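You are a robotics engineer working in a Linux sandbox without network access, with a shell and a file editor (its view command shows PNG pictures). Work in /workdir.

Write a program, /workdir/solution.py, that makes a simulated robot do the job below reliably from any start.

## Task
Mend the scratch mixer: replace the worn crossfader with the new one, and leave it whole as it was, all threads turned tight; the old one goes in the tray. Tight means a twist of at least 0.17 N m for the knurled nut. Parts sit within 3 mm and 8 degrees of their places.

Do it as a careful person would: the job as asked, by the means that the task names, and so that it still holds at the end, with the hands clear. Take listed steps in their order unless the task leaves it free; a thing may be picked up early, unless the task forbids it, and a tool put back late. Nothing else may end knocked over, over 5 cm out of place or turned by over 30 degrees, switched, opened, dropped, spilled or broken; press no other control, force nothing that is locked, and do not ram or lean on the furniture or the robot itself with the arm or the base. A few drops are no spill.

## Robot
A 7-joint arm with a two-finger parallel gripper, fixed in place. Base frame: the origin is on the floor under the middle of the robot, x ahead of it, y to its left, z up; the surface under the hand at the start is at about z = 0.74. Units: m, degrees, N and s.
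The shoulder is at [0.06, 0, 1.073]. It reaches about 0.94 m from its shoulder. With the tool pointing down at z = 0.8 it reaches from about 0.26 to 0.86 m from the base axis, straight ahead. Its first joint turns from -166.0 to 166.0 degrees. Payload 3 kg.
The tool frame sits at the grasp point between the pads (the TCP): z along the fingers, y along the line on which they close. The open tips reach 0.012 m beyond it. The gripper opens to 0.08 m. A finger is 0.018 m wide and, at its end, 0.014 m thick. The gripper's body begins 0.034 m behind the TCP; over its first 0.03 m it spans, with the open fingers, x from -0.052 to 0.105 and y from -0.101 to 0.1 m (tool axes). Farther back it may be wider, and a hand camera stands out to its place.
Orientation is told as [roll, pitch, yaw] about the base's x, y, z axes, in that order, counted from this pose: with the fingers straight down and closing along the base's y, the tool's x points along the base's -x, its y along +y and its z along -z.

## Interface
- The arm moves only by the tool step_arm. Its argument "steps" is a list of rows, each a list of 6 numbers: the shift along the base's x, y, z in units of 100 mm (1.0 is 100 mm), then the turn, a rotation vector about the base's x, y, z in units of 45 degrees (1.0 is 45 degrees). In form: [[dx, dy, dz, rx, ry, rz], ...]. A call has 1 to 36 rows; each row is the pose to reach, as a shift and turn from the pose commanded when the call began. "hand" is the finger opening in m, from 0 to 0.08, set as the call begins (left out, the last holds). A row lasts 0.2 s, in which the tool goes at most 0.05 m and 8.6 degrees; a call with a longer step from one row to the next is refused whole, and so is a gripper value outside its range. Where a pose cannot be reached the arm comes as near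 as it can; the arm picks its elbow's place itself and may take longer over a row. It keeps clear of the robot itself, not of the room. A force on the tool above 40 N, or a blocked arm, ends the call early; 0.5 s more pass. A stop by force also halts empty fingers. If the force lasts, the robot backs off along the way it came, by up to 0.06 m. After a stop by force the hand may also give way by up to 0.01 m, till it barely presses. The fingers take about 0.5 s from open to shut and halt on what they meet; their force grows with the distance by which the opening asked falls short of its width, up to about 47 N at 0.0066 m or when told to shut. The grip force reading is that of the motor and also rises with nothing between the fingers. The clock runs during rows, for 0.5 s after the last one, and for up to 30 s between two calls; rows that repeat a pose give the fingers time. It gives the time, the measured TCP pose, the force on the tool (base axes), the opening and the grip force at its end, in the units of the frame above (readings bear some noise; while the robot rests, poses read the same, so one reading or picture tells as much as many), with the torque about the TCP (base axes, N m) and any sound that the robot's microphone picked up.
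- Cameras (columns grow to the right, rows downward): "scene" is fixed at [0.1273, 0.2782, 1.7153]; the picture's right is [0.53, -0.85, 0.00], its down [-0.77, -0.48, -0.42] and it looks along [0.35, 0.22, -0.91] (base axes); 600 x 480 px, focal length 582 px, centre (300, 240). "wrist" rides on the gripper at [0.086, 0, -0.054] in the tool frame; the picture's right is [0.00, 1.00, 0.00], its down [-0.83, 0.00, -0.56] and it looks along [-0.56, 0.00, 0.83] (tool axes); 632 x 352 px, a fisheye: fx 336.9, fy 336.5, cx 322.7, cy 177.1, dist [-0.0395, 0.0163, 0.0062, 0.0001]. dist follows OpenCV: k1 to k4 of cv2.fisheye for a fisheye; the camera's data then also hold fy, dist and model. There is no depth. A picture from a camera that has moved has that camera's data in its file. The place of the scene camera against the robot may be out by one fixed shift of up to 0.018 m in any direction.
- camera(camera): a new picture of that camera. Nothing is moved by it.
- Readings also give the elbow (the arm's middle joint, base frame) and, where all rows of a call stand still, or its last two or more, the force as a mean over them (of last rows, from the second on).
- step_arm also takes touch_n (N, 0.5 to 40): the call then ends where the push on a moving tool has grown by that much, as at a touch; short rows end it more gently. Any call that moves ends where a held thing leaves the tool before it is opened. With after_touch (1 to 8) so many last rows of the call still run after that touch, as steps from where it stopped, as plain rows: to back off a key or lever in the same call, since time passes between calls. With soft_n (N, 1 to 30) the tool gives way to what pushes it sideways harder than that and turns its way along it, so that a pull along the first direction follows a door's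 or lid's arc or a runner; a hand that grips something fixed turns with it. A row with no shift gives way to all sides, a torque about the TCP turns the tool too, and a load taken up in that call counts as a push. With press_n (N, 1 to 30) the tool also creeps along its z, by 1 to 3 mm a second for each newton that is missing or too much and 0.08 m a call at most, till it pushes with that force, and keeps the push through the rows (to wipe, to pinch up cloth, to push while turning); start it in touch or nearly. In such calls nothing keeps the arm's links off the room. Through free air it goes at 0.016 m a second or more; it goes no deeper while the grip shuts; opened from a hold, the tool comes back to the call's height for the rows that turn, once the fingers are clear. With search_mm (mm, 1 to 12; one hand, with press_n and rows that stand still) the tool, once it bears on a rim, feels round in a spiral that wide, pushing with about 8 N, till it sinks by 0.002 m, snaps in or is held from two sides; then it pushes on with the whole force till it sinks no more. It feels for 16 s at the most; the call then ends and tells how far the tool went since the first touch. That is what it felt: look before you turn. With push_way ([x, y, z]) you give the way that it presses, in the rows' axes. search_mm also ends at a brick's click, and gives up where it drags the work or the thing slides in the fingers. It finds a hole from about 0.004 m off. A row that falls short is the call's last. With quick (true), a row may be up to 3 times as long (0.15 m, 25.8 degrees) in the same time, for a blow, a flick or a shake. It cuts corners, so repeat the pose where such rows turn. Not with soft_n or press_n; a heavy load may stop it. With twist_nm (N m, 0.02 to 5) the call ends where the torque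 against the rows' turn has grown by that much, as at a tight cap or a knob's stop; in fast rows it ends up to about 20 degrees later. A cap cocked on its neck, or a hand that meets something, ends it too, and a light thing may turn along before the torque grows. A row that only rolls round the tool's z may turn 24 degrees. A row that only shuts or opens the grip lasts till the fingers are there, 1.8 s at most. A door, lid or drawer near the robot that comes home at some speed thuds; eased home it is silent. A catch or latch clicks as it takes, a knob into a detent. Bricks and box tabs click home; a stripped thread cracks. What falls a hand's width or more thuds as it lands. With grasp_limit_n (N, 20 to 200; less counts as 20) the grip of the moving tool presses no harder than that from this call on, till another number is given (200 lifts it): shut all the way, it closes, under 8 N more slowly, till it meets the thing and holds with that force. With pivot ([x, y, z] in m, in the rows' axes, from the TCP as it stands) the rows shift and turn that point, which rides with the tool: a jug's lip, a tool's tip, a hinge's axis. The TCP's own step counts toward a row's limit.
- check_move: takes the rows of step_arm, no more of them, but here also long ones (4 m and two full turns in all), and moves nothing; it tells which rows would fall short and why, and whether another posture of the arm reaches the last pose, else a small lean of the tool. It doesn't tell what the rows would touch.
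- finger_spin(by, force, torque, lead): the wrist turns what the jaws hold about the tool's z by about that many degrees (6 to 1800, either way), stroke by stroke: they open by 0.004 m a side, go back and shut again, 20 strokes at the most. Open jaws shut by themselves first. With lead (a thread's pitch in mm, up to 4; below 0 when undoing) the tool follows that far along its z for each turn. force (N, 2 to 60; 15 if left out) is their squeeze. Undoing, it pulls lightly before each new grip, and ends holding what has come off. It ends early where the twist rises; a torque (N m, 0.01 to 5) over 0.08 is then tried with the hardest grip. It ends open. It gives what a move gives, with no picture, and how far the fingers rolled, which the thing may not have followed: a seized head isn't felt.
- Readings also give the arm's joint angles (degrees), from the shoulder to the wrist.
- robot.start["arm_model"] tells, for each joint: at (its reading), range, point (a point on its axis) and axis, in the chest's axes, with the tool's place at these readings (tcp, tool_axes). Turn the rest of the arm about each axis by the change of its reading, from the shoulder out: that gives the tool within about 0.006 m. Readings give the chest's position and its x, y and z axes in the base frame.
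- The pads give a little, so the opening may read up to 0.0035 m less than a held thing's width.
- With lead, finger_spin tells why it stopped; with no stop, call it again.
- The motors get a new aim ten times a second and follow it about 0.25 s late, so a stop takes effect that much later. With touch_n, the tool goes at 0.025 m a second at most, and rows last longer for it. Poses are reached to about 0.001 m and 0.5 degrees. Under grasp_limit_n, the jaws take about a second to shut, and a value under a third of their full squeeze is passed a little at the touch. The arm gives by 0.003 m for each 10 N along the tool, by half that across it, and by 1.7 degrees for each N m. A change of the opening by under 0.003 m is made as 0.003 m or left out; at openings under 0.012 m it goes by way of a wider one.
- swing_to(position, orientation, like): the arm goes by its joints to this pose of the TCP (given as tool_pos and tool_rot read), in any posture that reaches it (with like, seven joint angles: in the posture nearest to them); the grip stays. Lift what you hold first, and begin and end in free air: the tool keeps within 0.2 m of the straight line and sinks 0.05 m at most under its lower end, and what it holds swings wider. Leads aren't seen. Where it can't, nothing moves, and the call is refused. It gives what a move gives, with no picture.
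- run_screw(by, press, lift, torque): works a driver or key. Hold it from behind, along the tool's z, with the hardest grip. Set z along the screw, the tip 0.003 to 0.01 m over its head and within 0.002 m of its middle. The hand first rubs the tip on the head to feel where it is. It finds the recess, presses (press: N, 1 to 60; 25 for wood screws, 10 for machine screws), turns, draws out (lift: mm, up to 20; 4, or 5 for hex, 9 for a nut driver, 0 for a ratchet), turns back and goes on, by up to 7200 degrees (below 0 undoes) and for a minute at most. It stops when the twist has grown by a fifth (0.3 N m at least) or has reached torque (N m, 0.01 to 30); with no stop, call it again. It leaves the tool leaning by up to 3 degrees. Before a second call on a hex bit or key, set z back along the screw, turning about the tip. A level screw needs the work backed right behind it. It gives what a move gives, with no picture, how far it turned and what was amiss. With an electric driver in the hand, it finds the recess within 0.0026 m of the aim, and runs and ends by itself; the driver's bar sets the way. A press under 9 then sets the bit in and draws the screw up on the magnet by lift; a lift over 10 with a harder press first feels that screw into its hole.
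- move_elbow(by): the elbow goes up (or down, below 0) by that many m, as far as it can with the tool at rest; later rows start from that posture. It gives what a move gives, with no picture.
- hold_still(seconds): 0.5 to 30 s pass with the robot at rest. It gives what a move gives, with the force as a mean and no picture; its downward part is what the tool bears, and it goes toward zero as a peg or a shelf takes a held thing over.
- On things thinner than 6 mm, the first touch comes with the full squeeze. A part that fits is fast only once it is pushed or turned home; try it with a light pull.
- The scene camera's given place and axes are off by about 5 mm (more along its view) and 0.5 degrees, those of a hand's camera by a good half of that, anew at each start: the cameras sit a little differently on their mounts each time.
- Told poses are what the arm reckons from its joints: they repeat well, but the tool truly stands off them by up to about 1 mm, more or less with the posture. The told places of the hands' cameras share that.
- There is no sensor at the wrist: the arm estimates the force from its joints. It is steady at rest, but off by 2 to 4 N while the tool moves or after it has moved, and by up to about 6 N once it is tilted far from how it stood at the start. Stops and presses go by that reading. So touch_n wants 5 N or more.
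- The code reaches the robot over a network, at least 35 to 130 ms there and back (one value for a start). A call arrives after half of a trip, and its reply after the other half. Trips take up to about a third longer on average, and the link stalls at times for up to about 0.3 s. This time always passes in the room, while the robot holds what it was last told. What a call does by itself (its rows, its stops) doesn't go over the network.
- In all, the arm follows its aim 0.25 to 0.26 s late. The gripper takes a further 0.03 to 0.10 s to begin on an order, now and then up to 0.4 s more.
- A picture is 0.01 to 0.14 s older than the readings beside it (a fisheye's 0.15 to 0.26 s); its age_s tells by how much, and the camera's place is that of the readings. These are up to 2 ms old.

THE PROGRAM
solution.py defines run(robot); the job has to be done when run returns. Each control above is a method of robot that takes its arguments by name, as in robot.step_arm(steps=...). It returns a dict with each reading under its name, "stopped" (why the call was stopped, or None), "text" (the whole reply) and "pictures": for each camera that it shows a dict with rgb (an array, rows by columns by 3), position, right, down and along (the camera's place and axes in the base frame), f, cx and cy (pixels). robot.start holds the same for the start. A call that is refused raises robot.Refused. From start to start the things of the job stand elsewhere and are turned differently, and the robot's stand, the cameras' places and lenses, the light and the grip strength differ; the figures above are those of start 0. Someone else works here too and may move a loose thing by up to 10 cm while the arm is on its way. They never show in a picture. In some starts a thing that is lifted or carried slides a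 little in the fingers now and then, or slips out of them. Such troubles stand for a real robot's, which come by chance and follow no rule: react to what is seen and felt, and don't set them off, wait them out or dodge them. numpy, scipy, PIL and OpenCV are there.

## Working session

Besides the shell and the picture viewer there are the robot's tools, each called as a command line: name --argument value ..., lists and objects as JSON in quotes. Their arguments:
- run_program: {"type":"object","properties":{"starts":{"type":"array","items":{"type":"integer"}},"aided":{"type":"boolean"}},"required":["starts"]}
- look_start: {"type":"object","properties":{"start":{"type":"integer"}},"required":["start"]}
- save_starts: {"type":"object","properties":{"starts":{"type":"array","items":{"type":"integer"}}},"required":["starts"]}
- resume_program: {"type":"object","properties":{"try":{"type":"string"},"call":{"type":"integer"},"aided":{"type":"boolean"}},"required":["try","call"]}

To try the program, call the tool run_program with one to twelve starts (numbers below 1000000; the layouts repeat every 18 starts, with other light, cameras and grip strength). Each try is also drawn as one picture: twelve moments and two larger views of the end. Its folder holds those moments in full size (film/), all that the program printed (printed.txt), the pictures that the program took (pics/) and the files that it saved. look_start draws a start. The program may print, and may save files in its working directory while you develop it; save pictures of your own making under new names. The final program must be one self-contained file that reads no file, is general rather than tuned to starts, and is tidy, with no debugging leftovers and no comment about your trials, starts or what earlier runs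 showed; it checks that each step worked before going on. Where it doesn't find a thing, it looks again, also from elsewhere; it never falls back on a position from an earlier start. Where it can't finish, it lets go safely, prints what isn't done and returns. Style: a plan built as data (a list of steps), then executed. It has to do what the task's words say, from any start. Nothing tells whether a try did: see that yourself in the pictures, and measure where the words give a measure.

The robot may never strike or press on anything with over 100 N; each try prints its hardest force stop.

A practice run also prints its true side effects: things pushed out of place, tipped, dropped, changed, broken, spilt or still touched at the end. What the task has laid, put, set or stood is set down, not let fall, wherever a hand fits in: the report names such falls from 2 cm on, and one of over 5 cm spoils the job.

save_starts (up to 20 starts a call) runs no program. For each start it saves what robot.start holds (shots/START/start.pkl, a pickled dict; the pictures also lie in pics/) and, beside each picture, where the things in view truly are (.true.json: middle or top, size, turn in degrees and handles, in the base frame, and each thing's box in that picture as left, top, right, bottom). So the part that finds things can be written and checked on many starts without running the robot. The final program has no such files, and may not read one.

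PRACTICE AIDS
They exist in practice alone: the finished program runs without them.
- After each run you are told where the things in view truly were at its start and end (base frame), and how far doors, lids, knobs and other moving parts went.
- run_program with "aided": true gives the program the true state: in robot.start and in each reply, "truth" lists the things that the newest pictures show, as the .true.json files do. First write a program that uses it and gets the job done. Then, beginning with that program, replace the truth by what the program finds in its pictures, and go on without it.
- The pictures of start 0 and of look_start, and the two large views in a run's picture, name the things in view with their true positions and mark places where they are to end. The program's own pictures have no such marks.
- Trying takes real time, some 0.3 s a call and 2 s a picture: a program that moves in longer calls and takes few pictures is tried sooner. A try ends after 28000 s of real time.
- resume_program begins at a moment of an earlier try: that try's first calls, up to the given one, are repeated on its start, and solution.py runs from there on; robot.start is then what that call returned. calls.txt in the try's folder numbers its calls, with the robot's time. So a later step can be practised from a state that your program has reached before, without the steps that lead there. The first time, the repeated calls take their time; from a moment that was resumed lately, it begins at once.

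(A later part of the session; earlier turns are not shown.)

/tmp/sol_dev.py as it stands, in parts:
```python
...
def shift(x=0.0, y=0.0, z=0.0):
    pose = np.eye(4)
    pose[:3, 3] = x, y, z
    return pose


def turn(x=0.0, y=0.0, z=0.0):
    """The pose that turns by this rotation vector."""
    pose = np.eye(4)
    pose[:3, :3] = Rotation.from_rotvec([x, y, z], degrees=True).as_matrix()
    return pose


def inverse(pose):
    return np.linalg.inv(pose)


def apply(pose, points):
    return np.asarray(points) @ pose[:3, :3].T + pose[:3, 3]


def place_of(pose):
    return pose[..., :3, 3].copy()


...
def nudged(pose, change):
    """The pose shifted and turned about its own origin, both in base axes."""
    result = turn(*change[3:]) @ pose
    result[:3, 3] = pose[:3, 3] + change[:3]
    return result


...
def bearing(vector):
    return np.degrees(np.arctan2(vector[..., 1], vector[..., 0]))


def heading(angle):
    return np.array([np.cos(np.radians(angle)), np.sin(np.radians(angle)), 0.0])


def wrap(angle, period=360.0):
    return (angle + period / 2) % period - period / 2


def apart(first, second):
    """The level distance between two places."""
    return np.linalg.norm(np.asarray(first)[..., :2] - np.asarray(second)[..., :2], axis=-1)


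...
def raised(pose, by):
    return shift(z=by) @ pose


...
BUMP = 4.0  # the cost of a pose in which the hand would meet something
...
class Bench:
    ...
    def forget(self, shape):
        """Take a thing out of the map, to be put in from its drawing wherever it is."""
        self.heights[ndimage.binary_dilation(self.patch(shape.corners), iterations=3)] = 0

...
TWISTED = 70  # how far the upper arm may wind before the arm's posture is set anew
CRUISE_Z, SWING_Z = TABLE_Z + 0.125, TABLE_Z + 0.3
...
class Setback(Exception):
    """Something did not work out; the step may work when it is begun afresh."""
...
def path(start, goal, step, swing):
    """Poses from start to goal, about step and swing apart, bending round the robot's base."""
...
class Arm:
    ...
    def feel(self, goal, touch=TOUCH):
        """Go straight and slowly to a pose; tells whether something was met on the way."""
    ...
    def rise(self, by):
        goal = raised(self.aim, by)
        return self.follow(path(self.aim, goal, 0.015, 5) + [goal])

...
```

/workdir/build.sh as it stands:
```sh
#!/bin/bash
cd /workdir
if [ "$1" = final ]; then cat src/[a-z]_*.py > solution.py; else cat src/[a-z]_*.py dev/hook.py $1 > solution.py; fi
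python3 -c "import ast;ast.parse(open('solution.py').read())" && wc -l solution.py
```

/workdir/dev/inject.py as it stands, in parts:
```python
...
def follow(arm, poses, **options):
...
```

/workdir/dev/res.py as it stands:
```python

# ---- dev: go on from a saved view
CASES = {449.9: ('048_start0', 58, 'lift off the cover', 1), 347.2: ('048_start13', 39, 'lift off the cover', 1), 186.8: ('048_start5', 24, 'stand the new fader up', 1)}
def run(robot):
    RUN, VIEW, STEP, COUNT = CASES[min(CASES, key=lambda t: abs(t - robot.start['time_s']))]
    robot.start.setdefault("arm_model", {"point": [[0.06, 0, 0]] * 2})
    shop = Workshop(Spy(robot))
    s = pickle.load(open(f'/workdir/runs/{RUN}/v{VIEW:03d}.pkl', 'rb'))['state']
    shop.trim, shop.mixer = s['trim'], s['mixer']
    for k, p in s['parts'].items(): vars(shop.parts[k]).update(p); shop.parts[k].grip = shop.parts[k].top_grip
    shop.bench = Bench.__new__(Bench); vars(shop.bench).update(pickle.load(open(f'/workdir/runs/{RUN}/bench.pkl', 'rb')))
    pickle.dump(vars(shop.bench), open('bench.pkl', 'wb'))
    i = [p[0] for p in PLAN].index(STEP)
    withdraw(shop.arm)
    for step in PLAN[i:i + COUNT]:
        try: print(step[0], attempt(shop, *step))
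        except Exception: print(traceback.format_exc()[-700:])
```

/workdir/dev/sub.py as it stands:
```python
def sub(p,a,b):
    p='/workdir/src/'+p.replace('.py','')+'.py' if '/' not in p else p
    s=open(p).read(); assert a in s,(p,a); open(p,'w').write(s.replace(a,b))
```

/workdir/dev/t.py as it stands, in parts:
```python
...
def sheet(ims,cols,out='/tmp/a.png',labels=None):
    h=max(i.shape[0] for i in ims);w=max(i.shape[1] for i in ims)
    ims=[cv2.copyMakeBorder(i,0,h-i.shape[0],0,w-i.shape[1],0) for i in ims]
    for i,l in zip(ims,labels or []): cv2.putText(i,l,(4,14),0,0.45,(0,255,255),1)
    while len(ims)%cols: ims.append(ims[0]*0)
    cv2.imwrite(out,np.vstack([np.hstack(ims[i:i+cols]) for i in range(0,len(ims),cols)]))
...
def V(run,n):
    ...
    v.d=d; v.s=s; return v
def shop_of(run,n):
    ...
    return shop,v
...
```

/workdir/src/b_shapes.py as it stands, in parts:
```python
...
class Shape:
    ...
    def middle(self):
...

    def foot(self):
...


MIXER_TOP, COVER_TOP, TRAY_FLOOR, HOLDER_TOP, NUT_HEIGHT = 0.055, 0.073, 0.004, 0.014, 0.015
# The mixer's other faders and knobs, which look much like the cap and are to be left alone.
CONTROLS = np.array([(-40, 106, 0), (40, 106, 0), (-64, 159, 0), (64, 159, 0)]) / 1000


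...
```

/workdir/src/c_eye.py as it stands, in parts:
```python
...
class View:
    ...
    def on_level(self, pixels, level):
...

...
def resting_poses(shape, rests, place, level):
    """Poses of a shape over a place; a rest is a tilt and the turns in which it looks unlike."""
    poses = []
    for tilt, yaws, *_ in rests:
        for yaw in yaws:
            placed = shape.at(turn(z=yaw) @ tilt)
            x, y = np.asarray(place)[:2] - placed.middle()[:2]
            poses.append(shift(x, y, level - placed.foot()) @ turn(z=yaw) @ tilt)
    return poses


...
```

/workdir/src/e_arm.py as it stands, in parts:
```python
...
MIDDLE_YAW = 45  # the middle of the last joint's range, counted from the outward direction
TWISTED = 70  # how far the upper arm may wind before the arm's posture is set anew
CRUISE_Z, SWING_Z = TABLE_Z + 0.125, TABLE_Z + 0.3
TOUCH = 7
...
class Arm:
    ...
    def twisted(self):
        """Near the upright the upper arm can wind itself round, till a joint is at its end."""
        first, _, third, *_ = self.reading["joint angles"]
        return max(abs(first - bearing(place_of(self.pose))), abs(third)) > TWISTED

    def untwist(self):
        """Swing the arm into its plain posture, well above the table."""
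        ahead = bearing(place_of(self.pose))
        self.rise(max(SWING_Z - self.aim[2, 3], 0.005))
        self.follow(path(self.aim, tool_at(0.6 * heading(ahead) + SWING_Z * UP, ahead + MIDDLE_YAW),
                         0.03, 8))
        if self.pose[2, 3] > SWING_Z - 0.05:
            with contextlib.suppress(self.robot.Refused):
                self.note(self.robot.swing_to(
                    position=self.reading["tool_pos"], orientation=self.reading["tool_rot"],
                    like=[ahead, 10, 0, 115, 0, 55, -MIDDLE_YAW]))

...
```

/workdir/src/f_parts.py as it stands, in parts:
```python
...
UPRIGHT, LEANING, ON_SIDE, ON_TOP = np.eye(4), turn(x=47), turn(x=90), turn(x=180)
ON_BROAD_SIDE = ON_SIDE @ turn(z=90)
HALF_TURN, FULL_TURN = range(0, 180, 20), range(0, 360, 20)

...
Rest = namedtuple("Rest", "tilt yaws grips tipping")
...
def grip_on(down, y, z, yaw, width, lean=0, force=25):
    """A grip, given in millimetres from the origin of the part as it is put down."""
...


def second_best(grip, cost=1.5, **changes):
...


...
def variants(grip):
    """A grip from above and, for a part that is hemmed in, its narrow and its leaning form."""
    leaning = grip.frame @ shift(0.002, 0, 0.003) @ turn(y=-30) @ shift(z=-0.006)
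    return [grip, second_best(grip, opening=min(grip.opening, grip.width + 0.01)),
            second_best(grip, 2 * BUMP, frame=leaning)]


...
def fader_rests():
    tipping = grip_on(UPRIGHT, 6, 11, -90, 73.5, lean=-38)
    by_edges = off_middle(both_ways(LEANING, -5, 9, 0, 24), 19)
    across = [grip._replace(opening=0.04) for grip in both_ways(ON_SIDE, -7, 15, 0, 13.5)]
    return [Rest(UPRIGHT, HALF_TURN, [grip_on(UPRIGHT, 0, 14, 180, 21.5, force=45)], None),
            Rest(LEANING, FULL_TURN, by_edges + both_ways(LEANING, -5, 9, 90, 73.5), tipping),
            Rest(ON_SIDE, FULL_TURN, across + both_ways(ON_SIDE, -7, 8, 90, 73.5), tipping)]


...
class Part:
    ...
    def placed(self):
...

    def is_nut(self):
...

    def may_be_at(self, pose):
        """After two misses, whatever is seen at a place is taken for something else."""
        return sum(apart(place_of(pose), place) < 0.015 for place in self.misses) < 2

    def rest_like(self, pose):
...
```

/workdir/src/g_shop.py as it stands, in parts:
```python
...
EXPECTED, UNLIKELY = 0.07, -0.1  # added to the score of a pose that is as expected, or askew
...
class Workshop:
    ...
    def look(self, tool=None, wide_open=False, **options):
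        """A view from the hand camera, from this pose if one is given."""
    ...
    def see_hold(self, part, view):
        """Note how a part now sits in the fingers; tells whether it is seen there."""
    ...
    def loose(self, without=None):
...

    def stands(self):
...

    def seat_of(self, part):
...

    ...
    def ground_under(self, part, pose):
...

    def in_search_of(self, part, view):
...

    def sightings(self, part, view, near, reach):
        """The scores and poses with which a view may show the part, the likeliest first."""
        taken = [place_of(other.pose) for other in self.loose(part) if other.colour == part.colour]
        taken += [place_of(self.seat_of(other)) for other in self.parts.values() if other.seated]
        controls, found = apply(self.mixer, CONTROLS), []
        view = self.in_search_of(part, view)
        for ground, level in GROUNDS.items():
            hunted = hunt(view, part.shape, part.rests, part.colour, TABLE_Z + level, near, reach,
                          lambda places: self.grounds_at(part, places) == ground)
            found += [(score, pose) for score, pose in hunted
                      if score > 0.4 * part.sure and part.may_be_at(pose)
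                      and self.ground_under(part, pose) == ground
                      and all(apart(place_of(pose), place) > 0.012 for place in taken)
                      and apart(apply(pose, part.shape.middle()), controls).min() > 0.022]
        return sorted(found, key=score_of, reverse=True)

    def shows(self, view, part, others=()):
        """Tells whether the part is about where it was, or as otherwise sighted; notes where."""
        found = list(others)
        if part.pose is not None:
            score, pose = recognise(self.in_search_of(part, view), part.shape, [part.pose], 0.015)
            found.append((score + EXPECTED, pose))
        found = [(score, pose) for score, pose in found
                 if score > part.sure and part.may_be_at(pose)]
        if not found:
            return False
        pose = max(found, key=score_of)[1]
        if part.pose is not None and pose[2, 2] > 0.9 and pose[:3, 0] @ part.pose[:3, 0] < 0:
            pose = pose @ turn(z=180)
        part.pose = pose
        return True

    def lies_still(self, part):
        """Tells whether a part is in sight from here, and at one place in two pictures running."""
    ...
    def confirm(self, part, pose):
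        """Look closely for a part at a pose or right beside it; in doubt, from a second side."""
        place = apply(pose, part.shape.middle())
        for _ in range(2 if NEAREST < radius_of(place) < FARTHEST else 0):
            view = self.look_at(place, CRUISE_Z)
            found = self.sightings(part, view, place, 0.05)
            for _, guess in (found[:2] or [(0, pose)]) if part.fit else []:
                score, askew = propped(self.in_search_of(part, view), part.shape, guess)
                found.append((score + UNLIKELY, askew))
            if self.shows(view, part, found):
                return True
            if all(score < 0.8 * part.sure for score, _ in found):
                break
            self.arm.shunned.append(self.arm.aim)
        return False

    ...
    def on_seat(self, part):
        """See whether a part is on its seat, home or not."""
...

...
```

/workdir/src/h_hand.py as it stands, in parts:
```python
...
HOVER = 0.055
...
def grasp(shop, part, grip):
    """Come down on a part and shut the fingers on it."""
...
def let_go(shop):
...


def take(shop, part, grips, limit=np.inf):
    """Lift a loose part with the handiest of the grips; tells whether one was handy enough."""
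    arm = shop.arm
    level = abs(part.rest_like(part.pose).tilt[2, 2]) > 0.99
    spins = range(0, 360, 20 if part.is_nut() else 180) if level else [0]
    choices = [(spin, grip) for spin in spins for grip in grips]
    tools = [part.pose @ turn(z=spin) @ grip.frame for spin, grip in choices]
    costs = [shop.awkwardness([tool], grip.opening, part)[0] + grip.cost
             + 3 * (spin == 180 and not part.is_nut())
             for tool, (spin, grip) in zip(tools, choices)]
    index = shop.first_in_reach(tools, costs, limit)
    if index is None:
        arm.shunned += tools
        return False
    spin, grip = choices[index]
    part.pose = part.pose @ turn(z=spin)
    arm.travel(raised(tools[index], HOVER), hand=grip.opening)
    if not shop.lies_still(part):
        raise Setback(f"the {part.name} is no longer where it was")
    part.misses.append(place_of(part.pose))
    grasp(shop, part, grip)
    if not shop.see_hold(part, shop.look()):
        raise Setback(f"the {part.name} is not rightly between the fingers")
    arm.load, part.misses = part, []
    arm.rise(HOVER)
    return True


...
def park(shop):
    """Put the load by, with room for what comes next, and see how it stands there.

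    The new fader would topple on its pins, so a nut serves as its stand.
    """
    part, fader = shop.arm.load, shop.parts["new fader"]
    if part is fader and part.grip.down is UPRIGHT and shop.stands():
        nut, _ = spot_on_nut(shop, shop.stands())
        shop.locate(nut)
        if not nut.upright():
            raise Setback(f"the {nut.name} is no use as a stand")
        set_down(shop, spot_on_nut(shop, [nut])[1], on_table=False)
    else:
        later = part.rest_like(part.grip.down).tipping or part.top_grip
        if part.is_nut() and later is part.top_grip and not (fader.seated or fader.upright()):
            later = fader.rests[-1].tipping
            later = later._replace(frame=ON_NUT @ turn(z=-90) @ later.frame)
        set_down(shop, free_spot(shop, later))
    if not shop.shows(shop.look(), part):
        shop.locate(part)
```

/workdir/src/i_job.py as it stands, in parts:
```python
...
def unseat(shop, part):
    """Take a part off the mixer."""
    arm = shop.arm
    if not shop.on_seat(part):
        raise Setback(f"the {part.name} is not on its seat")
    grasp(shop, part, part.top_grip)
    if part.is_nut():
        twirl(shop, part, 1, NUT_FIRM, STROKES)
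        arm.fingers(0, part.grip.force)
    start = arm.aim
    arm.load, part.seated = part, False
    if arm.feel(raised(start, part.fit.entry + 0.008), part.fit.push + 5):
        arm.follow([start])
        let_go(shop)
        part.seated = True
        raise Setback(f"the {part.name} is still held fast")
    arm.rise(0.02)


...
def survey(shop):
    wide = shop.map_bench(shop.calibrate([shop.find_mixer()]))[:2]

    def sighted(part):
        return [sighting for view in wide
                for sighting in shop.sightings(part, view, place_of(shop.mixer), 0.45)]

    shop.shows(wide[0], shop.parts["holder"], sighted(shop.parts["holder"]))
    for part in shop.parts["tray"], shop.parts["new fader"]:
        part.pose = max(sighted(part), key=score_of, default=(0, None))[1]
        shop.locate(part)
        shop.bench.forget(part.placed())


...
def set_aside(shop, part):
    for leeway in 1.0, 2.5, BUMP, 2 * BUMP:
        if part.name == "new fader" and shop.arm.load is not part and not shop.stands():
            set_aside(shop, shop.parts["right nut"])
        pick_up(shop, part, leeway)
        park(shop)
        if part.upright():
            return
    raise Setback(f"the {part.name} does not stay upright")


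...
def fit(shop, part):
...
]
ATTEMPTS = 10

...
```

View /tmp/a.png

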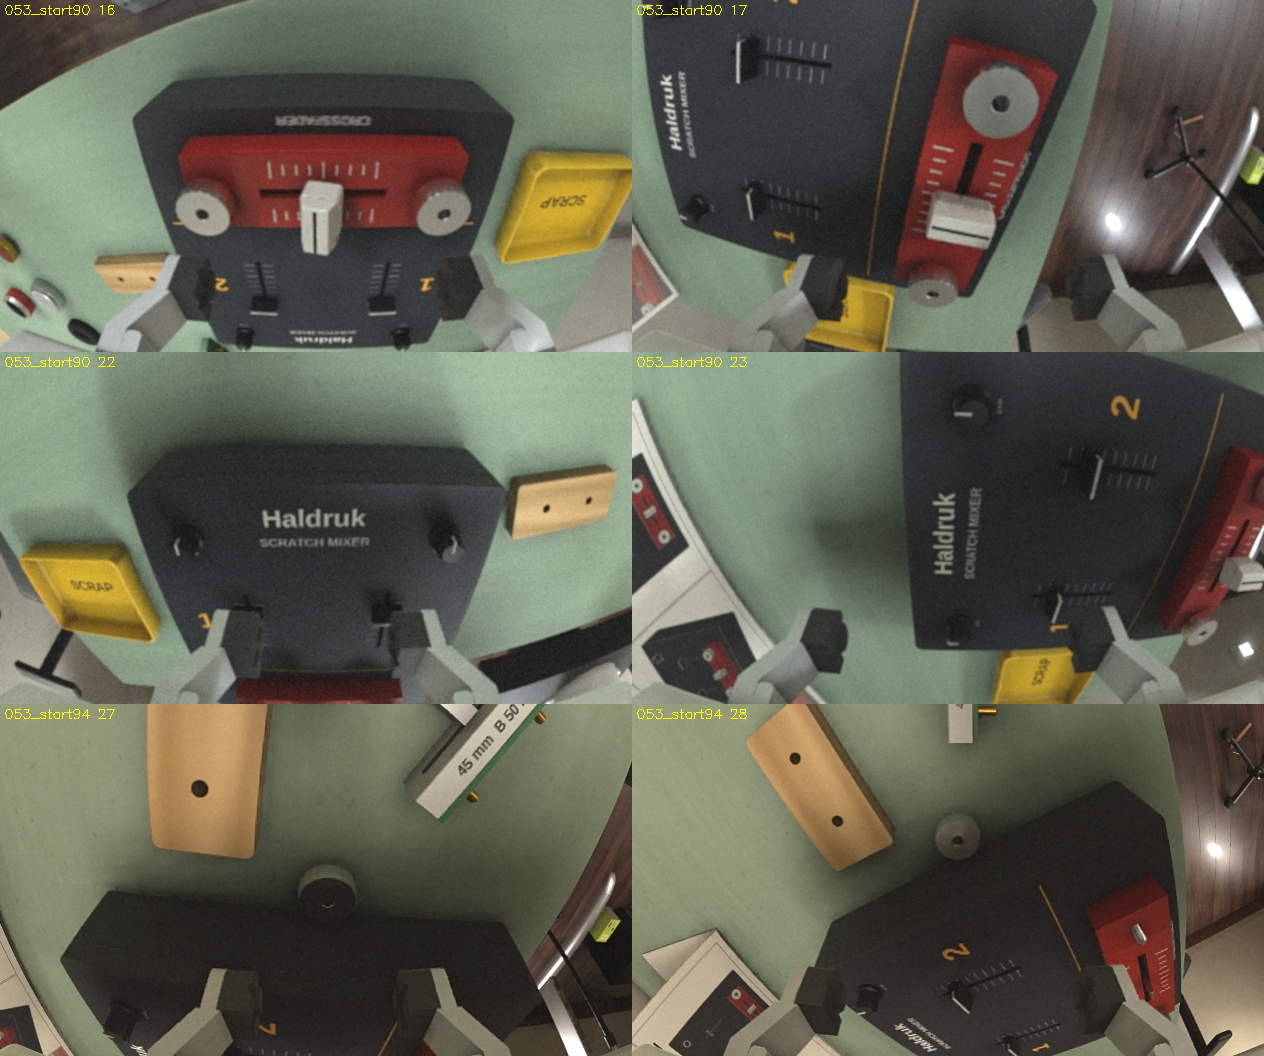

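```bash
cd /workdir; python3 - <<'E'
exec(open('/workdir/dev/sub.py').read())
# lettering
sub('b_shapes','''# The mixer's other faders and knobs, which look much like the cap and are to be left alone.
CONTROLS = np.array([(-40, 106, 0), (40, 106, 0), (-64, 159, 0), (64, 159, 0)]) / 1000
''','''# The mixer's other faders, its knobs and its name, which can look much like the cap.
LOOKALIKES = np.array([(side * x, y, 0) for side in (-1, 1)
                       for x, y in ((40, 106), (64, 159), (14, 159))]) / 1000
''')
sub('g_shop','''        taken = [place_of(other.pose) for other in self.loose(part) if other.colour == part.colour]
''','''        taken = [place_of(other.pose) for other in self.loose(part)
                 if other.colour == part.colour and not (other.is_nut() and part.needs_stand())]
''')
sub('g_shop','''        controls, found = apply(self.mixer, CONTROLS), []''','''        lookalikes, found = apply(self.mixer, LOOKALIKES), []''')
sub('g_shop','''part.shape.middle()), controls).min()''','''part.shape.middle()), lookalikes).min()''')
sub('f_parts','''    def may_be_at(self, pose):
        """After two misses, whatever is seen at a place is taken for something else."""
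        return sum(apart(place_of(pose), place) < 0.015 for place in self.misses) < 2
''','''    def needs_stand(self):
        return self.name == "new fader"

    def misses_at(self, pose):
        return sum(apart(place_of(pose), place) < 0.015 for place in self.misses)

    def may_be_at(self, pose):
        """After two misses, whatever is seen at a place is taken for something else."""
        return self.misses_at(pose) < 2
''')
sub('i_job','''if part.name == "new fader" and shop.arm.load''','''if part.needs_stand() and shop.arm.load''')
sub('h_hand','''    if part is fader and part.grip.down is UPRIGHT and shop.stands():''','''    if part.needs_stand() and part.grip.down is UPRIGHT and shop.stands():''')
sub('h_hand','''    if not shop.lies_still(part):
        raise Setback(f"the {part.name} is no longer where it was")
    part.misses.append(place_of(part.pose))
''','''    # A part that has been found at this place once more is just hard to see from this side.
    there = shop.lies_still(part) or part.misses_at(part.pose)
    part.misses.append(place_of(part.pose))
    if not there:
        raise Setback(f"the {part.name} is no longer where it was")
''')
# upright fader is on a stand
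sub('c_eye','''    """Poses of a shape over a place; a rest is a tilt and the turns in which it looks unlike."""
''','''    """Poses of a shape over a place; a rest is a tilt and the turns in which it looks unlike.

    A shift in the tilt tells how far the shape's foot stays above the level.
    """
''')
sub('c_eye','''            poses.append(shift(x, y, level - placed.foot()) @ turn(z=yaw) @ tilt)''','''            poses.append(shift(x, y, level + tilt[2, 3] - placed.foot()) @ turn(z=yaw) @ tilt)''')
sub('f_parts','''ON_BROAD_SIDE = ON_SIDE @ turn(z=90)
''','''ON_BROAD_SIDE, ON_STAND = ON_SIDE @ turn(z=90), shift(z=0.005)
''')
sub('f_parts','''Rest(UPRIGHT, HALF_TURN, [grip_on(UPRIGHT, 0, 14, 180, 21.5, force=45)], None)''','''Rest(ON_STAND, HALF_TURN, [grip_on(UPRIGHT, 0, 14, 180, 21.5, force=45)], None)''')
# shallow grip
sub('f_parts','''    """A grip from above and, for a part that is hemmed in, its narrow and its leaning form."""
    leaning = grip.frame @ shift(0.002, 0, 0.003) @ turn(y=-30) @ shift(z=-0.006)
    return [grip, second_best(grip, opening=min(grip.opening, grip.width + 0.01)),
            second_best(grip, 2 * BUMP, frame=leaning)]
''','''    """A grip from above and, for a part that is hemmed in, its narrow, shallow and leaning form."""
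    narrow = second_best(grip, opening=min(grip.opening, grip.width + 0.01))
    leaning = grip.frame @ shift(0.002, 0, 0.003) @ turn(y=-30) @ shift(z=-0.006)
    return [grip, narrow, second_best(narrow, frame=grip.frame @ shift(z=-0.006)),
            second_best(grip, 2 * BUMP, frame=leaning)]
''')
# askew on the seat
sub('g_shop','''            for _, guess in (found[:2] or [(0, pose)]) if part.fit else []:''','''            for _, guess in found[:2] + [(0, pose)] if part.fit else []:''')
sub('g_shop','''        if part.pose is not None:
            near_seat = part.fit and apart(place_of(part.pose), place_of(self.seat_of(part))) < 0.03
            if near_seat and self.on_seat(part) or self.confirm(part, part.pose):
                return
''','''        if part.pose is not None:
            if part.fit and apart(place_of(part.pose), place_of(self.seat_of(part))) < 0.03:
                part.pose = self.seat_of(part)
                if self.on_seat(part):
                    return
            if self.confirm(part, part.pose):
                return
''')
# flipped wrist
sub('e_arm','''TWISTED = 70  # how far the upper arm may wind before the arm's posture is set anew
''','''TWISTED, FLIPPED = 70, 110  # how far upper arm and forearm may wind before they are set anew
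''')
sub('e_arm','''        """Near the upright the upper arm can wind itself round, till a joint is at its end."""
        first, _, third, *_ = self.reading["joint angles"]
        return max(abs(first - bearing(place_of(self.pose))), abs(third)) > TWISTED
''','''        """The upper arm and the forearm can wind themselves round, till a joint is at its end."""
        first, _, third, _, fifth, *_ = self.reading["joint angles"]
        return (max(abs(first - bearing(place_of(self.pose))), abs(third)) > TWISTED
                or abs(fifth) > FLIPPED)
''')
sub('e_arm','''        self.rise(max(SWING_Z - self.aim[2, 3], 0.005))
        self.follow(path(self.aim, tool_at''','''        if not self.rise(max(SWING_Z - self.aim[2, 3], 0.005)):
            from_shoulder = nudged(shift(*self.shoulder), [0, 0, 0, *25 * heading(ahead - 90)])
            self.follow(path(self.aim, from_shoulder @ shift(*-self.shoulder) @ self.aim, 0.03, 8))
        self.follow(path(self.aim, tool_at''')
sub('i_job','''    shop.shows(wide[0], shop.parts["holder"], sighted(shop.parts["holder"]))
''','''    holder = shop.parts["holder"]
    if shop.shows(wide[0], holder, sighted(holder)):
        shop.bench.forget(holder.placed())
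''')
sub('i_job','ATTEMPTS = 10','ATTEMPTS = 14')
E
python3 - <<'E'
exec(open('/workdir/dev/t.py').read())
shop,v=shop_of('053_start90',22)
for px in ((263,518),(366,518),(260,543),(370,543)): print(np.round(apply(inverse(shop.mixer),v.on_level(np.array(px,float)-[0,352],.795))*1000))
E
for s in 90:cap 92:new 94:right 95:new; do grep -A12 "DROP ${s#*:}" runs/053_start${s%:*}/log.txt | grep -E "SETBACK|view" | tail -3 | cut -c1-60 | tr '\n' ' '; echo; done; grep -B6 -A1 "lift off the cover" runs/053_start93/log.txt | grep -E "view|=====" | cut -c1-50
```

```text
[-23. 168.  55.]
[ 25. 167.  55.]
[-26. 153.  55.]
[ 28. 153.  55.]
[ 37   68.0] !!!!! SETBACK the cap slipped out of the finger [ 40   70.0]    view 16 wrist [ 43   72.5]    view 17 wrist 
[163  269.6] !!!!! SETBACK the new fader slipped out of the  [167  271.8]    view 39 wrist [170  274.3]    view 40 wrist 
[107  194.2] !!!!! SETBACK the right nut slipped out of the  [111  196.7]    view 26 wrist [114  200.7]    view 27 wrist 
[311  625.0] !!!!! SETBACK the new fader slipped out of the  [315  629.0]    view 50 wrist [318  633.5]    view 51 wrist 
[208  370.6]    view 43 wrist
[208  370.6] ===== lift off the cover
```

```bash
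cd /workdir; python3 - <<'E'
exec(open('/workdir/dev/sub.py').read())
import re
s=open('dev/res.py').read()
s=re.sub(r'CASES = .*',"CASES = {68.0: ('053_start90', 16, 'pull off the cap', 1), 269.6: ('053_start92', 39, 'stand the new fader up', 1), 194.2: ('053_start94', 26, 'undo the right nut', 1), 625.0: ('053_start95', 50, 'plug in the new fader', 1), 370.6: ('053_start93', 43, 'lift off the cover', 1)}",s)
s=s.replace("    pickle.dump(vars","    for n in 'holder', 'tray': shop.bench.forget(shop.parts[n].placed())\n    pickle.dump(vars")
open('dev/res.py','w').write(s)
E
./build.sh dev/res.py
```

```text
1814 solution.py
```

resume_program --try "053_start90" --call 37

```text
start 90: the program ran to its end; ended at 100 s after 23 calls; force stops 0; side effects: none; picture: runs/054_start90/film.png
truly, at the start (base frame, m): scratch mixer middle [0.443, 0.406, 0.781], turned -101.0 degrees; fader cover middle [0.369, 0.42, 0.804], turned -101.0 degrees; fader cap middle [0.369, 0.42, 0.824], turned -101.0 degrees; new crossfader middle [0.658, 0.228, 0.751], turned 13.0 degrees; knurled nut middle [0.378, 0.47, 0.82], turned -101.0 degrees; knurled nut middle [0.359, 0.37, 0.82], turned -101.0 degrees; worn crossfader middle [0.369, 0.42, 0.805], turned -101.0 degrees; scrap tray top [0.471, 0.618, 0.744], turned -100.0 degrees
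truly, at the end (base frame, m): scratch mixer middle [0.443, 0.406, 0.781], turned -101.0 degrees; fader cover middle [0.369, 0.42, 0.804], turned -101.0 degrees; fader cap middle [0.572, 0.171, 0.749], turned -106.0 degrees; new crossfader middle [0.658, 0.228, 0.751], turned 13.0 degrees; knurled nut middle [0.378, 0.47, 0.82], turned -101.0 degrees; knurled nut middle [0.359, 0.37, 0.82], turned -101.0 degrees; worn crossfader middle [0.368, 0.42, 0.805], turned -101.0 degrees; scrap tray top [0.471, 0.618, 0.744], turned -100.0 degrees; spare part holder middle [0.485, 0.21, 0.747], turned -90.0 degrees; scratch mixer channel two gain knob middle [0.512, 0.328, 0.803], turned to -0.0 degrees (shut -140.0, open 140.0); grille cap middle [0.53, -0.01, 0.75], turned -90.0 degrees; ear pad middle [0.625, -0.015, 0.749], turned -90.0 degrees; scratch mixer channel two fader middle [0.465, 0.361, 0.801], slid to 0.036 (shut 0.0, open 0.045); speaker driver middle [0.435, -0.01, 0.748], turned -90.0 degrees; scratch mixer channel one fader middle [0.48, 0.44, 0.801], slid to 0.036 (shut 0.0, open 0.045); scratch mixer channel one gain knob middle [0.536, 0.454, 0.803], turned to -0.0 degrees (shut -140.0, open 140.0)
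truly, parts that move: scratch mixer channel one fader slides from 0 (shut) to 45 (open) mm: 36 at the start, 36 to 36 on the way, 36 at the end; scratch mixer channel two fader slides from 0 (shut) to 45 (open) mm: 36 at the start, 36 to 36 on the way, 36 at the end; scratch mixer channel one gain knob turns from -140 (shut) to 140 (open) degrees: 0 at the start, 0 to 0 on the way, -0 at the end; scratch mixer channel two gain knob turns from -140 (shut) to 140 (open) degrees: 0 at the start, 0 to 0 on the way, -0 at the end
pull off the cap True
```

resume_program --try "053_start93" --call 208

```text
start 93: the program ran to its end; ended at 411 s after 24 calls; force stops 0; side effects: none; picture: runs/055_start93/film.png
truly, at the start (base frame, m): scratch mixer middle [0.68, 0.472, 0.781], turned -88.0 degrees; fader cover middle [0.604, 0.47, 0.804], turned -88.0 degrees; fader cap middle [0.604, 0.47, 0.824], turned -88.0 degrees; new crossfader middle [0.472, 0.348, 0.751], turned -81.0 degrees; knurled nut middle [0.602, 0.52, 0.82], turned -88.0 degrees; knurled nut middle [0.605, 0.419, 0.82], turned -88.0 degrees; worn crossfader middle [0.604, 0.47, 0.805], turned -88.0 degrees; scrap tray top [0.542, 0.658, 0.744], turned -88.0 degrees
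truly, at the end (base frame, m): scratch mixer middle [0.679, 0.472, 0.781], turned -88.0 degrees; fader cover middle [0.706, 0.177, 0.749], turned -135.0 degrees; fader cap middle [0.486, 0.457, 0.749], turned -75.0 degrees; new crossfader middle [0.687, 0.278, 0.765], turned -160.0 degrees; knurled nut middle [0.486, 0.216, 0.748], turned -3.0 degrees; knurled nut middle [0.687, 0.276, 0.748], turned -77.0 degrees; worn crossfader middle [0.603, 0.469, 0.805], turned -88.0 degrees; scrap tray top [0.542, 0.658, 0.744], turned -88.0 degrees; ear pad middle [0.725, 0.035, 0.749], turned -90.0 degrees; spare part holder middle [0.584, 0.261, 0.747], turned -91.0 degrees; grille cap middle [0.63, 0.04, 0.75], turned -90.0 degrees; scratch mixer channel two gain knob middle [0.763, 0.411, 0.803], turned to 0.0 degrees (shut -140.0, open 140.0); scratch mixer channel two fader middle [0.71, 0.433, 0.801], slid to 0.036 (shut 0.0, open 0.045); ear cup middle [0.655, -0.091, 0.753], turned -90.0 degrees; leaflet middle [0.953, 0.39, 0.873], turned -88.0 degrees; scratch mixer channel one fader middle [0.707, 0.513, 0.801], slid to 0.036 (shut 0.0, open 0.045)
truly, parts that move: scratch mixer channel one fader slides from 0 (shut) to 45 (open) mm: 36 at the start, 36 to 36 on the way, 36 at the end; scratch mixer channel two fader slides from 0 (shut) to 45 (open) mm: 36 at the start, 36 to 36 on the way, 36 at the end; scratch mixer channel one gain knob turns from -140 (shut) to 140 (open) degrees: 0 at the start, 0 to 0 on the way, 0 at the end; scratch mixer channel two gain knob turns from -140 (shut) to 140 (open) degrees: 0 at the start, 0 to 0 on the way, 0 at the end
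untwist 3 [-8.5, 36.1, 28.8, 108.2, -163.6, -32.9, 90.8]
lift off the cover True
```

resume_program --try "053_start94" --call 107

```text
start 94: the program ran to its end; ended at 597 s after 254 calls; force stops 0; side effects: scratch is still touched; picture: runs/056_start94/film.png
truly, at the start (base frame, m): scratch mixer middle [0.534, 0.285, 0.781], turned -87.0 degrees; fader cover middle [0.458, 0.281, 0.804], turned -87.0 degrees; fader cap middle [0.458, 0.281, 0.824], turned -87.0 degrees; new crossfader middle [0.489, 0.091, 0.751], turned 64.0 degrees; knurled nut middle [0.455, 0.332, 0.82], turned -87.0 degrees; knurled nut middle [0.461, 0.23, 0.82], turned -87.0 degrees; worn crossfader middle [0.458, 0.281, 0.805], turned -87.0 degrees; scrap tray top [0.641, 0.503, 0.744], turned -62.0 degrees; scratch mixer channel two fader middle [0.565, 0.247, 0.801], slid to 0.036 (shut 0.0, open 0.045); scratch mixer channel one fader middle [0.561, 0.327, 0.801], slid to 0.036 (shut 0.0, open 0.045); scratch mixer channel two gain knob middle [0.619, 0.226, 0.803], turned to 0.0 degrees (shut -140.0, open 140.0); scratch mixer channel one gain knob middle [0.612, 0.354, 0.803], turned to 0.0 degrees (shut -140.0, open 140.0); spare part holder middle [0.585, 0.11, 0.747], turned -90.0 degrees; speaker driver middle [0.535, -0.11, 0.748], turned -90.0 degrees
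truly, at the end (base frame, m): scratch mixer middle [0.514, 0.278, 0.781], turned -80.0 degrees; fader cover middle [0.439, 0.265, 0.804], turned -80.0 degrees; fader cap middle [0.551, 0.0, 0.749], turned -45.0 degrees; new crossfader middle [0.489, 0.091, 0.751], turned 64.0 degrees; knurled nut middle [0.431, 0.315, 0.82], turned -76.0 degrees; worn crossfader middle [0.439, 0.265, 0.805], turned -80.0 degrees; scrap tray top [0.641, 0.503, 0.744], turned -62.0 degrees; scratch mixer channel two fader middle [0.548, 0.243, 0.801], slid to 0.0338 (shut 0.0, open 0.045); spare part holder middle [0.585, 0.11, 0.747], turned -90.0 degrees; scratch mixer channel two gain knob middle [0.606, 0.229, 0.803], turned to 0.0 degrees (shut -140.0, open 140.0); scratch mixer channel one fader middle [0.534, 0.322, 0.801], slid to 0.0335 (shut 0.0, open 0.045); scratch mixer channel one gain knob middle [0.584, 0.355, 0.803], turned to 0.0 degrees (shut -140.0, open 140.0); ear pad middle [0.725, -0.115, 0.749], turned -90.0 degrees; tray middle [0.641, 0.503, 0.752], turned -62.0 degrees; leaflet middle [0.89, 0.348, 0.873], turned -98.0 degrees; ear cup middle [0.655, -0.241, 0.753], turned -90.0 degrees
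truly, parts that move: scratch mixer channel two fader slides from 0 (shut) to 45 (open) mm: 36 at the start, 33.8 to 36 on the way, 33.8 at the end; scratch mixer channel one fader slides from 0 (shut) to 45 (open) mm: 36 at the start, 33.5 to 36 on the way, 33.5 at the end; scratch mixer channel two gain knob turns from -140 (shut) to 140 (open) degrees: 0 at the start, 0 to 0 on the way, 0 at the end; scratch mixer channel one gain knob turns from -140 (shut) to 140 (open) degrees: 0 at the start, 0 to 0 on the way, 0 at the end
undo the right nut: the fingers met something on their way to the right nut
undo the right nut: the right nut is not rightly between the fingers
undo the right nut: the right nut slipped out of the fingers
undo the right nut: the right nut is no longer where it was
undo the right nut: the right nut is not rightly between the fingers
undo the right nut: the right nut slipped out of the fingers
undo the right nut: the fingers met something on their way to the right nut
undo the right nut: the fingers met something on their way to the right nut
undo the right nut: the right nut slipped out of the fingers
undo the right nut: the right nut slipped out of the fingers
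undo the right nut: the right nut slipped out of the fingers
undo the right nut: the right nut slipped out of the fingers
undo the right nut: the fingers met something on their way to the right nut
undo the right nut: the fingers met something on their way to the right nut
undo the right nut False
```

resume_program --try "053_start95" --call 311

```text
start 95: the program ran to its end; ended at 660 s after 23 calls; force stops 1, the hardest at 40 N; side effects: none; picture: runs/057_start95/film.png
truly, at the start (base frame, m): scratch mixer middle [0.583, 0.288, 0.781], turned -89.0 degrees; fader cover middle [0.507, 0.286, 0.804], turned -89.0 degrees; fader cap middle [0.507, 0.286, 0.824], turned -89.0 degrees; new crossfader middle [0.486, 0.094, 0.751], turned 109.0 degrees; knurled nut middle [0.506, 0.337, 0.82], turned -89.0 degrees; knurled nut middle [0.508, 0.235, 0.82], turned -89.0 degrees; worn crossfader middle [0.507, 0.286, 0.805], turned -89.0 degrees; scrap tray top [0.59, 0.522, 0.744], turned -90.0 degrees; scratch mixer channel one fader middle [0.611, 0.329, 0.801], slid to 0.036 (shut 0.0, open 0.045); scratch mixer channel two fader middle [0.613, 0.249, 0.801], slid to 0.036 (shut 0.0, open 0.045); scratch mixer channel one gain knob middle [0.663, 0.354, 0.803], turned to 0.0 degrees (shut -140.0, open 140.0); tray middle [0.59, 0.522, 0.752], turned -90.0 degrees; scratch mixer channel two gain knob middle [0.666, 0.226, 0.803], turned to 0.0 degrees (shut -140.0, open 140.0); spare part holder middle [0.585, 0.11, 0.747], turned -90.0 degrees
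truly, at the end (base frame, m): scratch mixer middle [0.579, 0.287, 0.781], turned -86.0 degrees; fader cover middle [0.596, -0.007, 0.749], turned -150.0 degrees; fader cap middle [0.48, 0.008, 0.749], turned -30.0 degrees; new crossfader middle [0.503, 0.282, 0.805], turned -86.0 degrees; knurled nut middle [0.479, 0.108, 0.748], turned -146.0 degrees; knurled nut middle [0.702, -0.053, 0.748], turned 112.0 degrees; worn crossfader middle [0.586, 0.522, 0.759], turned -135.0 degrees; scrap tray top [0.59, 0.523, 0.744], turned -90.0 degrees; scratch mixer channel one fader middle [0.606, 0.329, 0.801], slid to 0.036 (shut 0.0, open 0.045); scratch mixer channel two fader middle [0.611, 0.249, 0.801], slid to 0.036 (shut 0.0, open 0.045); scratch mixer channel one gain knob middle [0.656, 0.357, 0.803], turned to 0.0 degrees (shut -140.0, open 140.0); scratch mixer channel two gain knob middle [0.665, 0.229, 0.803], turned to 0.0 degrees (shut -140.0, open 140.0); spare part holder middle [0.585, 0.11, 0.747], turned -90.0 degrees; tray middle [0.59, 0.523, 0.752], turned -90.0 degrees; leaflet middle [0.881, 0.179, 0.873], turned -77.0 degrees; speaker driver middle [0.535, -0.11, 0.748], turned -90.0 degrees
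truly, parts that move: scratch mixer channel one fader slides from 0 (shut) to 45 (open) mm: 36 at the start, 36 to 36 on the way, 36 at the end; scratch mixer channel two fader slides from 0 (shut) to 45 (open) mm: 36 at the start, 36 to 36 on the way, 36 at the end; scratch mixer channel one gain knob turns from -140 (shut) to 140 (open) degrees: 0 at the start, 0 to 0 on the way, 0 at the end; scratch mixer channel two gain knob turns from -140 (shut) to 140 (open) degrees: 0 at the start, 0 to 0 on the way, 0 at the end
plug in the new fader True
```

```bash
cd /workdir; grep -v -E "view [0-9]+" runs/056_start94/log.txt | grep -E "shows.*True|shows.*False.*\[\] |SETBACK|in hand|TOUCH|chose cost [0-9]*[1-9][0-9]*\.|'hand': 0}" | sed -E 's/ J .*(TOUCH)/ \1/; s/ J .*//' | cut -c1-170 | head -48; grep -E "force|40 N" runs/053_start95/log.txt | grep -v TOUCH | cut -c1-220 | head -3
```

```text
[  5  197.7] shows right nut True 0.27 ['0.53', '0.45', '0.34'] (530.1 173.8 740.0 yaw -176.0 tilt 0.0) 
[  6  197.7] chose cost 23.69 (best 23.69) (530.1 173.8 762.0 yaw -96.0 tilt 180.0) wind 21
[  8  203.9] shows right nut True 0.47 [] (530.6 173.9 740.0 yaw -95.8 tilt 0.0) 
[ 10  208.4]    x19 {'touch_n': 7} [530.8, 173.2, 782.7] [-0.1, -0.1, 84.3] F [0.4, 1.2, -0.5] gap 33.8 TOUCH
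[ 10  208.4] !!!!! SETBACK the fingers met something on their way to the right nut
[ 15  212.9] shows right nut True 0.81 ['0.79', '0.71', '0.71'] (530.3 174.5 740.0 yaw -87.9 tilt 0.0) 
[ 16  212.9] chose cost 22.54 (best 22.54) (530.3 174.5 762.0 yaw 92.1 tilt 180.0) wind -151
[ 18  219.0] shows right nut False 0.00 [] (530.3 174.5 740.0 yaw 92.1 tilt 0.0) 
[ 21  225.8]    x1 {'hand': 0} [530.6, 175.0, 761.9] [0.2, -0.2, -87.8] F [0.0, 0.4, 0.3] gap 23.5
[ 22  225.8] in hand right nut False [0.26, 0.26, 0.22] off [-0.5  0.  -0.1] [0. 0. 0.] 
[ 22  225.8] !!!!! SETBACK the right nut is not rightly between the fingers
[ 39  248.5] shows right nut True 0.00 ['0.32', '0.31', '0.25', '0.29', '0.29', '0.73'] (454.2 331.1 813.5 yaw 173.1 tilt 0.3) 
[ 42  254.9] shows right nut True 0.83 [] (453.5 331.0 813.5 yaw -103.7 tilt 0.3) 
[ 45  261.9]    x1 {'hand': 0} [453.7, 330.9, 829.1] [0.3, -0.1, 76.4] F [0.3, 0.7, 1.0] gap 24.4
[ 46  261.9] in hand right nut True [0.88, 0.88, 0.82] off [-1.8 -0.1  0.7] [ 0.3 -1.   0. ] 
[ 47  263.4] !!!!! SETBACK the right nut slipped out of the fingers
[ 78  313.2] shows right nut True 0.00 ['0.76', '0.28', '0.27', '0.68', '0.27', '0.68'] (530.7 174.1 740.0 yaw 175.9 tilt 0.0) 
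[ 79  313.2] chose cost 23.71 (best 23.71) (531.2 169.1 758.2 yaw -84.1 tilt 150.0) wind 33
[ 81  319.7] shows right nut False 0.26 [] (530.7 174.1 740.0 yaw -84.1 tilt 0.0) 
[ 81  319.7] !!!!! SETBACK the right nut is no longer where it was
[ 86  324.4] shows right nut True 0.74 ['0.74', '0.28', '0.28', '0.66', '0.26', '0.66'] (531.5 174.0 740.0 yaw -87.9 tilt 0.0) 
[ 87  324.4] chose cost 21.66 (best 21.66) (531.5 174.0 762.0 yaw 92.1 tilt 180.0) wind -151
[ 89  331.7] shows right nut False 0.00 [] (531.5 174.0 740.0 yaw 92.1 tilt 0.0) 
[ 92  338.3]    x1 {'hand': 0} [531.9, 174.0, 762.0] [0.1, -0.1, -87.8] F [1.0, 0.8, -0.3] gap 23.5
[ 93  338.3] in hand right nut False [0.25, 0.25, 0.17] off [ 0.  0. -0.] [0. 0. 0.] 
[ 93  338.3] !!!!! SETBACK the right nut is not rightly between the fingers
[113  367.2] shows right nut True 0.17 ['0.37', '0.31', '0.21', '0.23', '0.70'] (449.8 327.8 814.0 yaw 176.6 tilt 0.6) 
[114  367.2] chose cost 1.44 (best 1.44) (449.9 327.8 830.0 yaw 56.6 tilt 179.4) wind 155
[116  376.6] shows right nut True 0.73 [] (450.9 328.5 814.0 yaw 55.9 tilt 0.6) 
[119  384.3]    x1 {'hand': 0} [451.4, 328.9, 830.2] [-0.3, -0.3, -124.0] F [0.0, 0.1, 0.9] gap 24.2
[120  384.3] in hand right nut True [0.88, 0.88, 0.82] off [-1.8 -0.1  1.3] [-0.1 -0.1  0. ] 
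[121  386.1] !!!!! SETBACK the right nut slipped out of the fingers
[132  399.6] shows right nut True 0.03 ['0.71', '0.32', '0.70', '0.37', '0.29'] (531.7 174.3 740.0 yaw -3.8 tilt 0.0) 
[133  399.6] chose cost 24.38 (best 24.38) (532.2 169.4 758.2 yaw -83.8 tilt 150.0) wind 34
[135  407.4] shows right nut True 0.54 [] (532.1 173.7 740.0 yaw -75.6 tilt 0.0) 
[137  410.3]    x19 {'touch_n': 7} [534.1, 168.4, 801.8] [0.0, -30.1, 104.3] F [0.9, 1.3, 1.1] gap 44.9 TOUCH
[137  410.3] !!!!! SETBACK the fingers met something on their way to the right nut
[142  415.2] shows right nut True 0.72 ['0.72', '0.62', '0.63'] (532.3 173.4 740.0 yaw -71.9 tilt 0.0) 
[143  415.2] chose cost 21.66 (best 21.66) (532.3 173.4 762.0 yaw 88.1 tilt 180.0) wind -155
[145  423.1] shows right nut False 0.00 [] (532.3 173.4 740.0 yaw 88.1 tilt 0.0) 
[147  427.6]    x19 {'touch_n': 7} [533.4, 172.8, 782.7] [-0.2, 0.1, -91.9] F [1.0, 0.5, 0.3] gap 34.3 TOUCH
[147  427.6] !!!!! SETBACK the fingers met something on their way to the right nut
[161  449.9] shows right nut True 0.19 ['0.35', '0.35', '0.26', '0.26', '0.73'] (446.5 325.6 813.7 yaw 173.6 tilt 0.3) 
[162  449.9] chose cost 8.72 (best 8.72) (450.7 328.4 831.9 yaw 33.5 tilt 149.7) wind 132
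[164  459.1] shows right nut True 0.61 [] (447.2 326.5 813.7 yaw 33.6 tilt 0.3) 
[167  466.0]    x1 {'hand': 0} [451.9, 329.2, 832.3] [0.2, -30.6, -146.5] F [0.5, 2.0, 0.7] gap 23.7
[168  466.0] in hand right nut True [0.86, 0.92, 0.92] off [-0.1  0.   0.5] [0. 0. 0.] 
[169  467.4] !!!!! SETBACK the right nut slipped out of the fingers
[ 96  206.5]    x12 {'hand': 0.016} [506.9, 232.3, 832.8] [-0.3, 0.2, 19.6] F [2.8, -0.9, 0.5] gap 23.9 J 58 20 -28 135 20 27 -6 stopped in row 6: the force on the tool passed its limit at 40 N (the readings are from aft
```

```bash
cd /workdir; python3 - <<'E'
exec(open('/workdir/dev/t.py').read())
import re
log=open('/workdir/runs/056_start94/log.txt').read()
ims=[];labs=[]
for c in (8,18,22):
    n=int(re.search(r'\[ *%d +[\d.]+\] +view (\d+)'%c,log).group(1)); v=V('056_start94',n)
    ims.append(np.uint8(np.clip((v.rgb-2)*200/np.percentile(v.rgb,99),0,255))[100:,150:500,::-1].copy()); labs.append(str(c))
sheet(ims,3,labels=labs)
E
```

```text
(no output)
```

View /tmp/a.png

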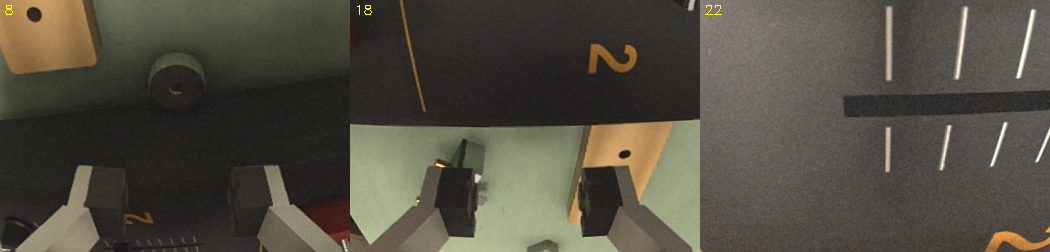

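```bash
cd /workdir; python3 - <<'E'
exec(open('/workdir/dev/sub.py').read())
sub('g_shop','''    def sightings(self, part, view, near, reach):
        """The scores and poses with which a view may show the part, the likeliest first."""
        taken = [place_of(other.pose) for other in self.loose(part)
                 if other.colour == part.colour and not (other.is_nut() and part.needs_stand())]
        taken += [place_of(self.seat_of(other)) for other in self.parts.values() if other.seated]
        lookalikes, found = apply(self.mixer, LOOKALIKES), []
        view = self.in_search_of(part, view)
''','''    def could_be(self, part, pose):
        """Tells whether what is seen at a pose is not known to be something else."""
        taken = [other.pose for other in self.loose(part)
                 if other.colour == part.colour and not (other.is_nut() and part.needs_stand())]
        taken += [self.seat_of(other) for other in self.parts.values() if other.seated
                  and not (part.fit and other.fit.seat[0, 3] == part.fit.seat[0, 3])]
        middle = apply(pose, part.shape.middle())
        return (part.may_be_at(pose) and all(apart(middle, place_of(p)) > 0.012 for p in taken)
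                and apart(middle, apply(self.mixer, LOOKALIKES)).min() > 0.022)

    def sightings(self, part, view, near, reach):
        """The scores and poses with which a view may show the part, the likeliest first."""
        view, found = self.in_search_of(part, view), []
''')
sub('g_shop','''            found += [(score, pose) for score, pose in hunted
                      if score > 0.4 * part.sure and part.may_be_at(pose)
                      and self.ground_under(part, pose) == ground
                      and all(apart(place_of(pose), place) > 0.012 for place in taken)
                      and apart(apply(pose, part.shape.middle()), lookalikes).min() > 0.022]
''','''            found += [(score, pose) for score, pose in hunted if score > 0.4 * part.sure
                      and self.could_be(part, pose) and self.ground_under(part, pose) == ground]
''')
sub('g_shop','''                found.append((score + UNLIKELY, askew))
''','''                if self.could_be(part, askew):
                    found.append((score + UNLIKELY, askew))
''')
sub('g_shop','''        if part.pose is not None and pose[2, 2] > 0.9 and pose[:3, 0] @ part.pose[:3, 0] < 0:
            pose = pose @ turn(z=180)
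''','''        if part.pose is not None and abs(pose[2, 2]) > 0.9:
            back = bearing((inverse(pose) @ part.pose)[:3, 0])
            pose = pose @ turn(z=back if part.is_nut() else back - wrap(back, 180))
''')
sub('f_parts','''    """A grip from above and, for a part that is hemmed in, its narrow, shallow and leaning form."""
    narrow = second_best(grip, opening=min(grip.opening, grip.width + 0.01))
    leaning = grip.frame @ shift(0.002, 0, 0.003) @ turn(y=-30) @ shift(z=-0.006)
    return [grip, narrow, second_best(narrow, frame=grip.frame @ shift(z=-0.006)),
            second_best(grip, 2 * BUMP, frame=leaning)]
''','''    """A grip from above and, for a part that is hemmed in, narrow, shallow and leaning forms."""
    narrow = second_best(grip, opening=min(grip.opening, grip.width + 0.01))
    leaning = [grip.frame @ shift(-0.002 * way, 0, 0.003) @ turn(y=30 * way) @ shift(z=-0.006)
               for way in (-1, 1)]
    return [grip, narrow, second_best(narrow, frame=grip.frame @ shift(z=-0.006)),
            *[second_best(narrow, BUMP, frame=frame) for frame in leaning]]
''')
sub('h_hand','''def take(shop, part, grips''','''def draw_up(shop, part, height, force):
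    """Lift a gripped part by a height; one that resists with this force is left where it is."""
    arm, start = shop.arm, shop.arm.aim
    arm.load, seated, part.seated = part, part.seated, False
    if arm.feel(raised(start, height), force):
        arm.follow([start])
        let_go(shop)
        part.seated = seated
        raise Setback(f"the {part.name} is held fast")


def take(shop, part, grips''')
sub('h_hand','''    # A part that has been found at this place once more is just hard to see from this side.
    there = shop.lies_still(part) or part.misses_at(part.pose)
    part.misses.append(place_of(part.pose))
    if not there:
        raise Setback(f"the {part.name} is no longer where it was")
    grasp(shop, part, grip)
    if not shop.see_hold(part, shop.look()):
        raise Setback(f"the {part.name} is not rightly between the fingers")
    arm.load, part.misses = part, []
    arm.rise(HOVER)
''','''    there = shop.lies_still(part)
    # A part that was found again where it had been missed may just be hidden from this side.
    found_again = part.misses_at(part.pose) > 0
    part.misses.append(place_of(part.pose))
    if not (there or found_again):
        raise Setback(f"the {part.name} is no longer where it was")
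    grasp(shop, part, grip)
    if not (shop.see_hold(part, shop.look()) or found_again):
        raise Setback(f"the {part.name} is not rightly between the fingers")
    draw_up(shop, part, 0.009, 15)
    part.misses.clear()
    arm.rise(HOVER - 0.009)
''')
sub('i_job','''    start = arm.aim
    arm.load, part.seated = part, False
    if arm.feel(raised(start, part.fit.entry + 0.008), part.fit.push + 5):
        arm.follow([start])
        let_go(shop)
        part.seated = True
        raise Setback(f"the {part.name} is still held fast")
''','''    draw_up(shop, part, part.fit.entry + 0.008, part.fit.push + 5)
''')
E
./build.sh dev/res.py
```

```text
1827 solution.py
```

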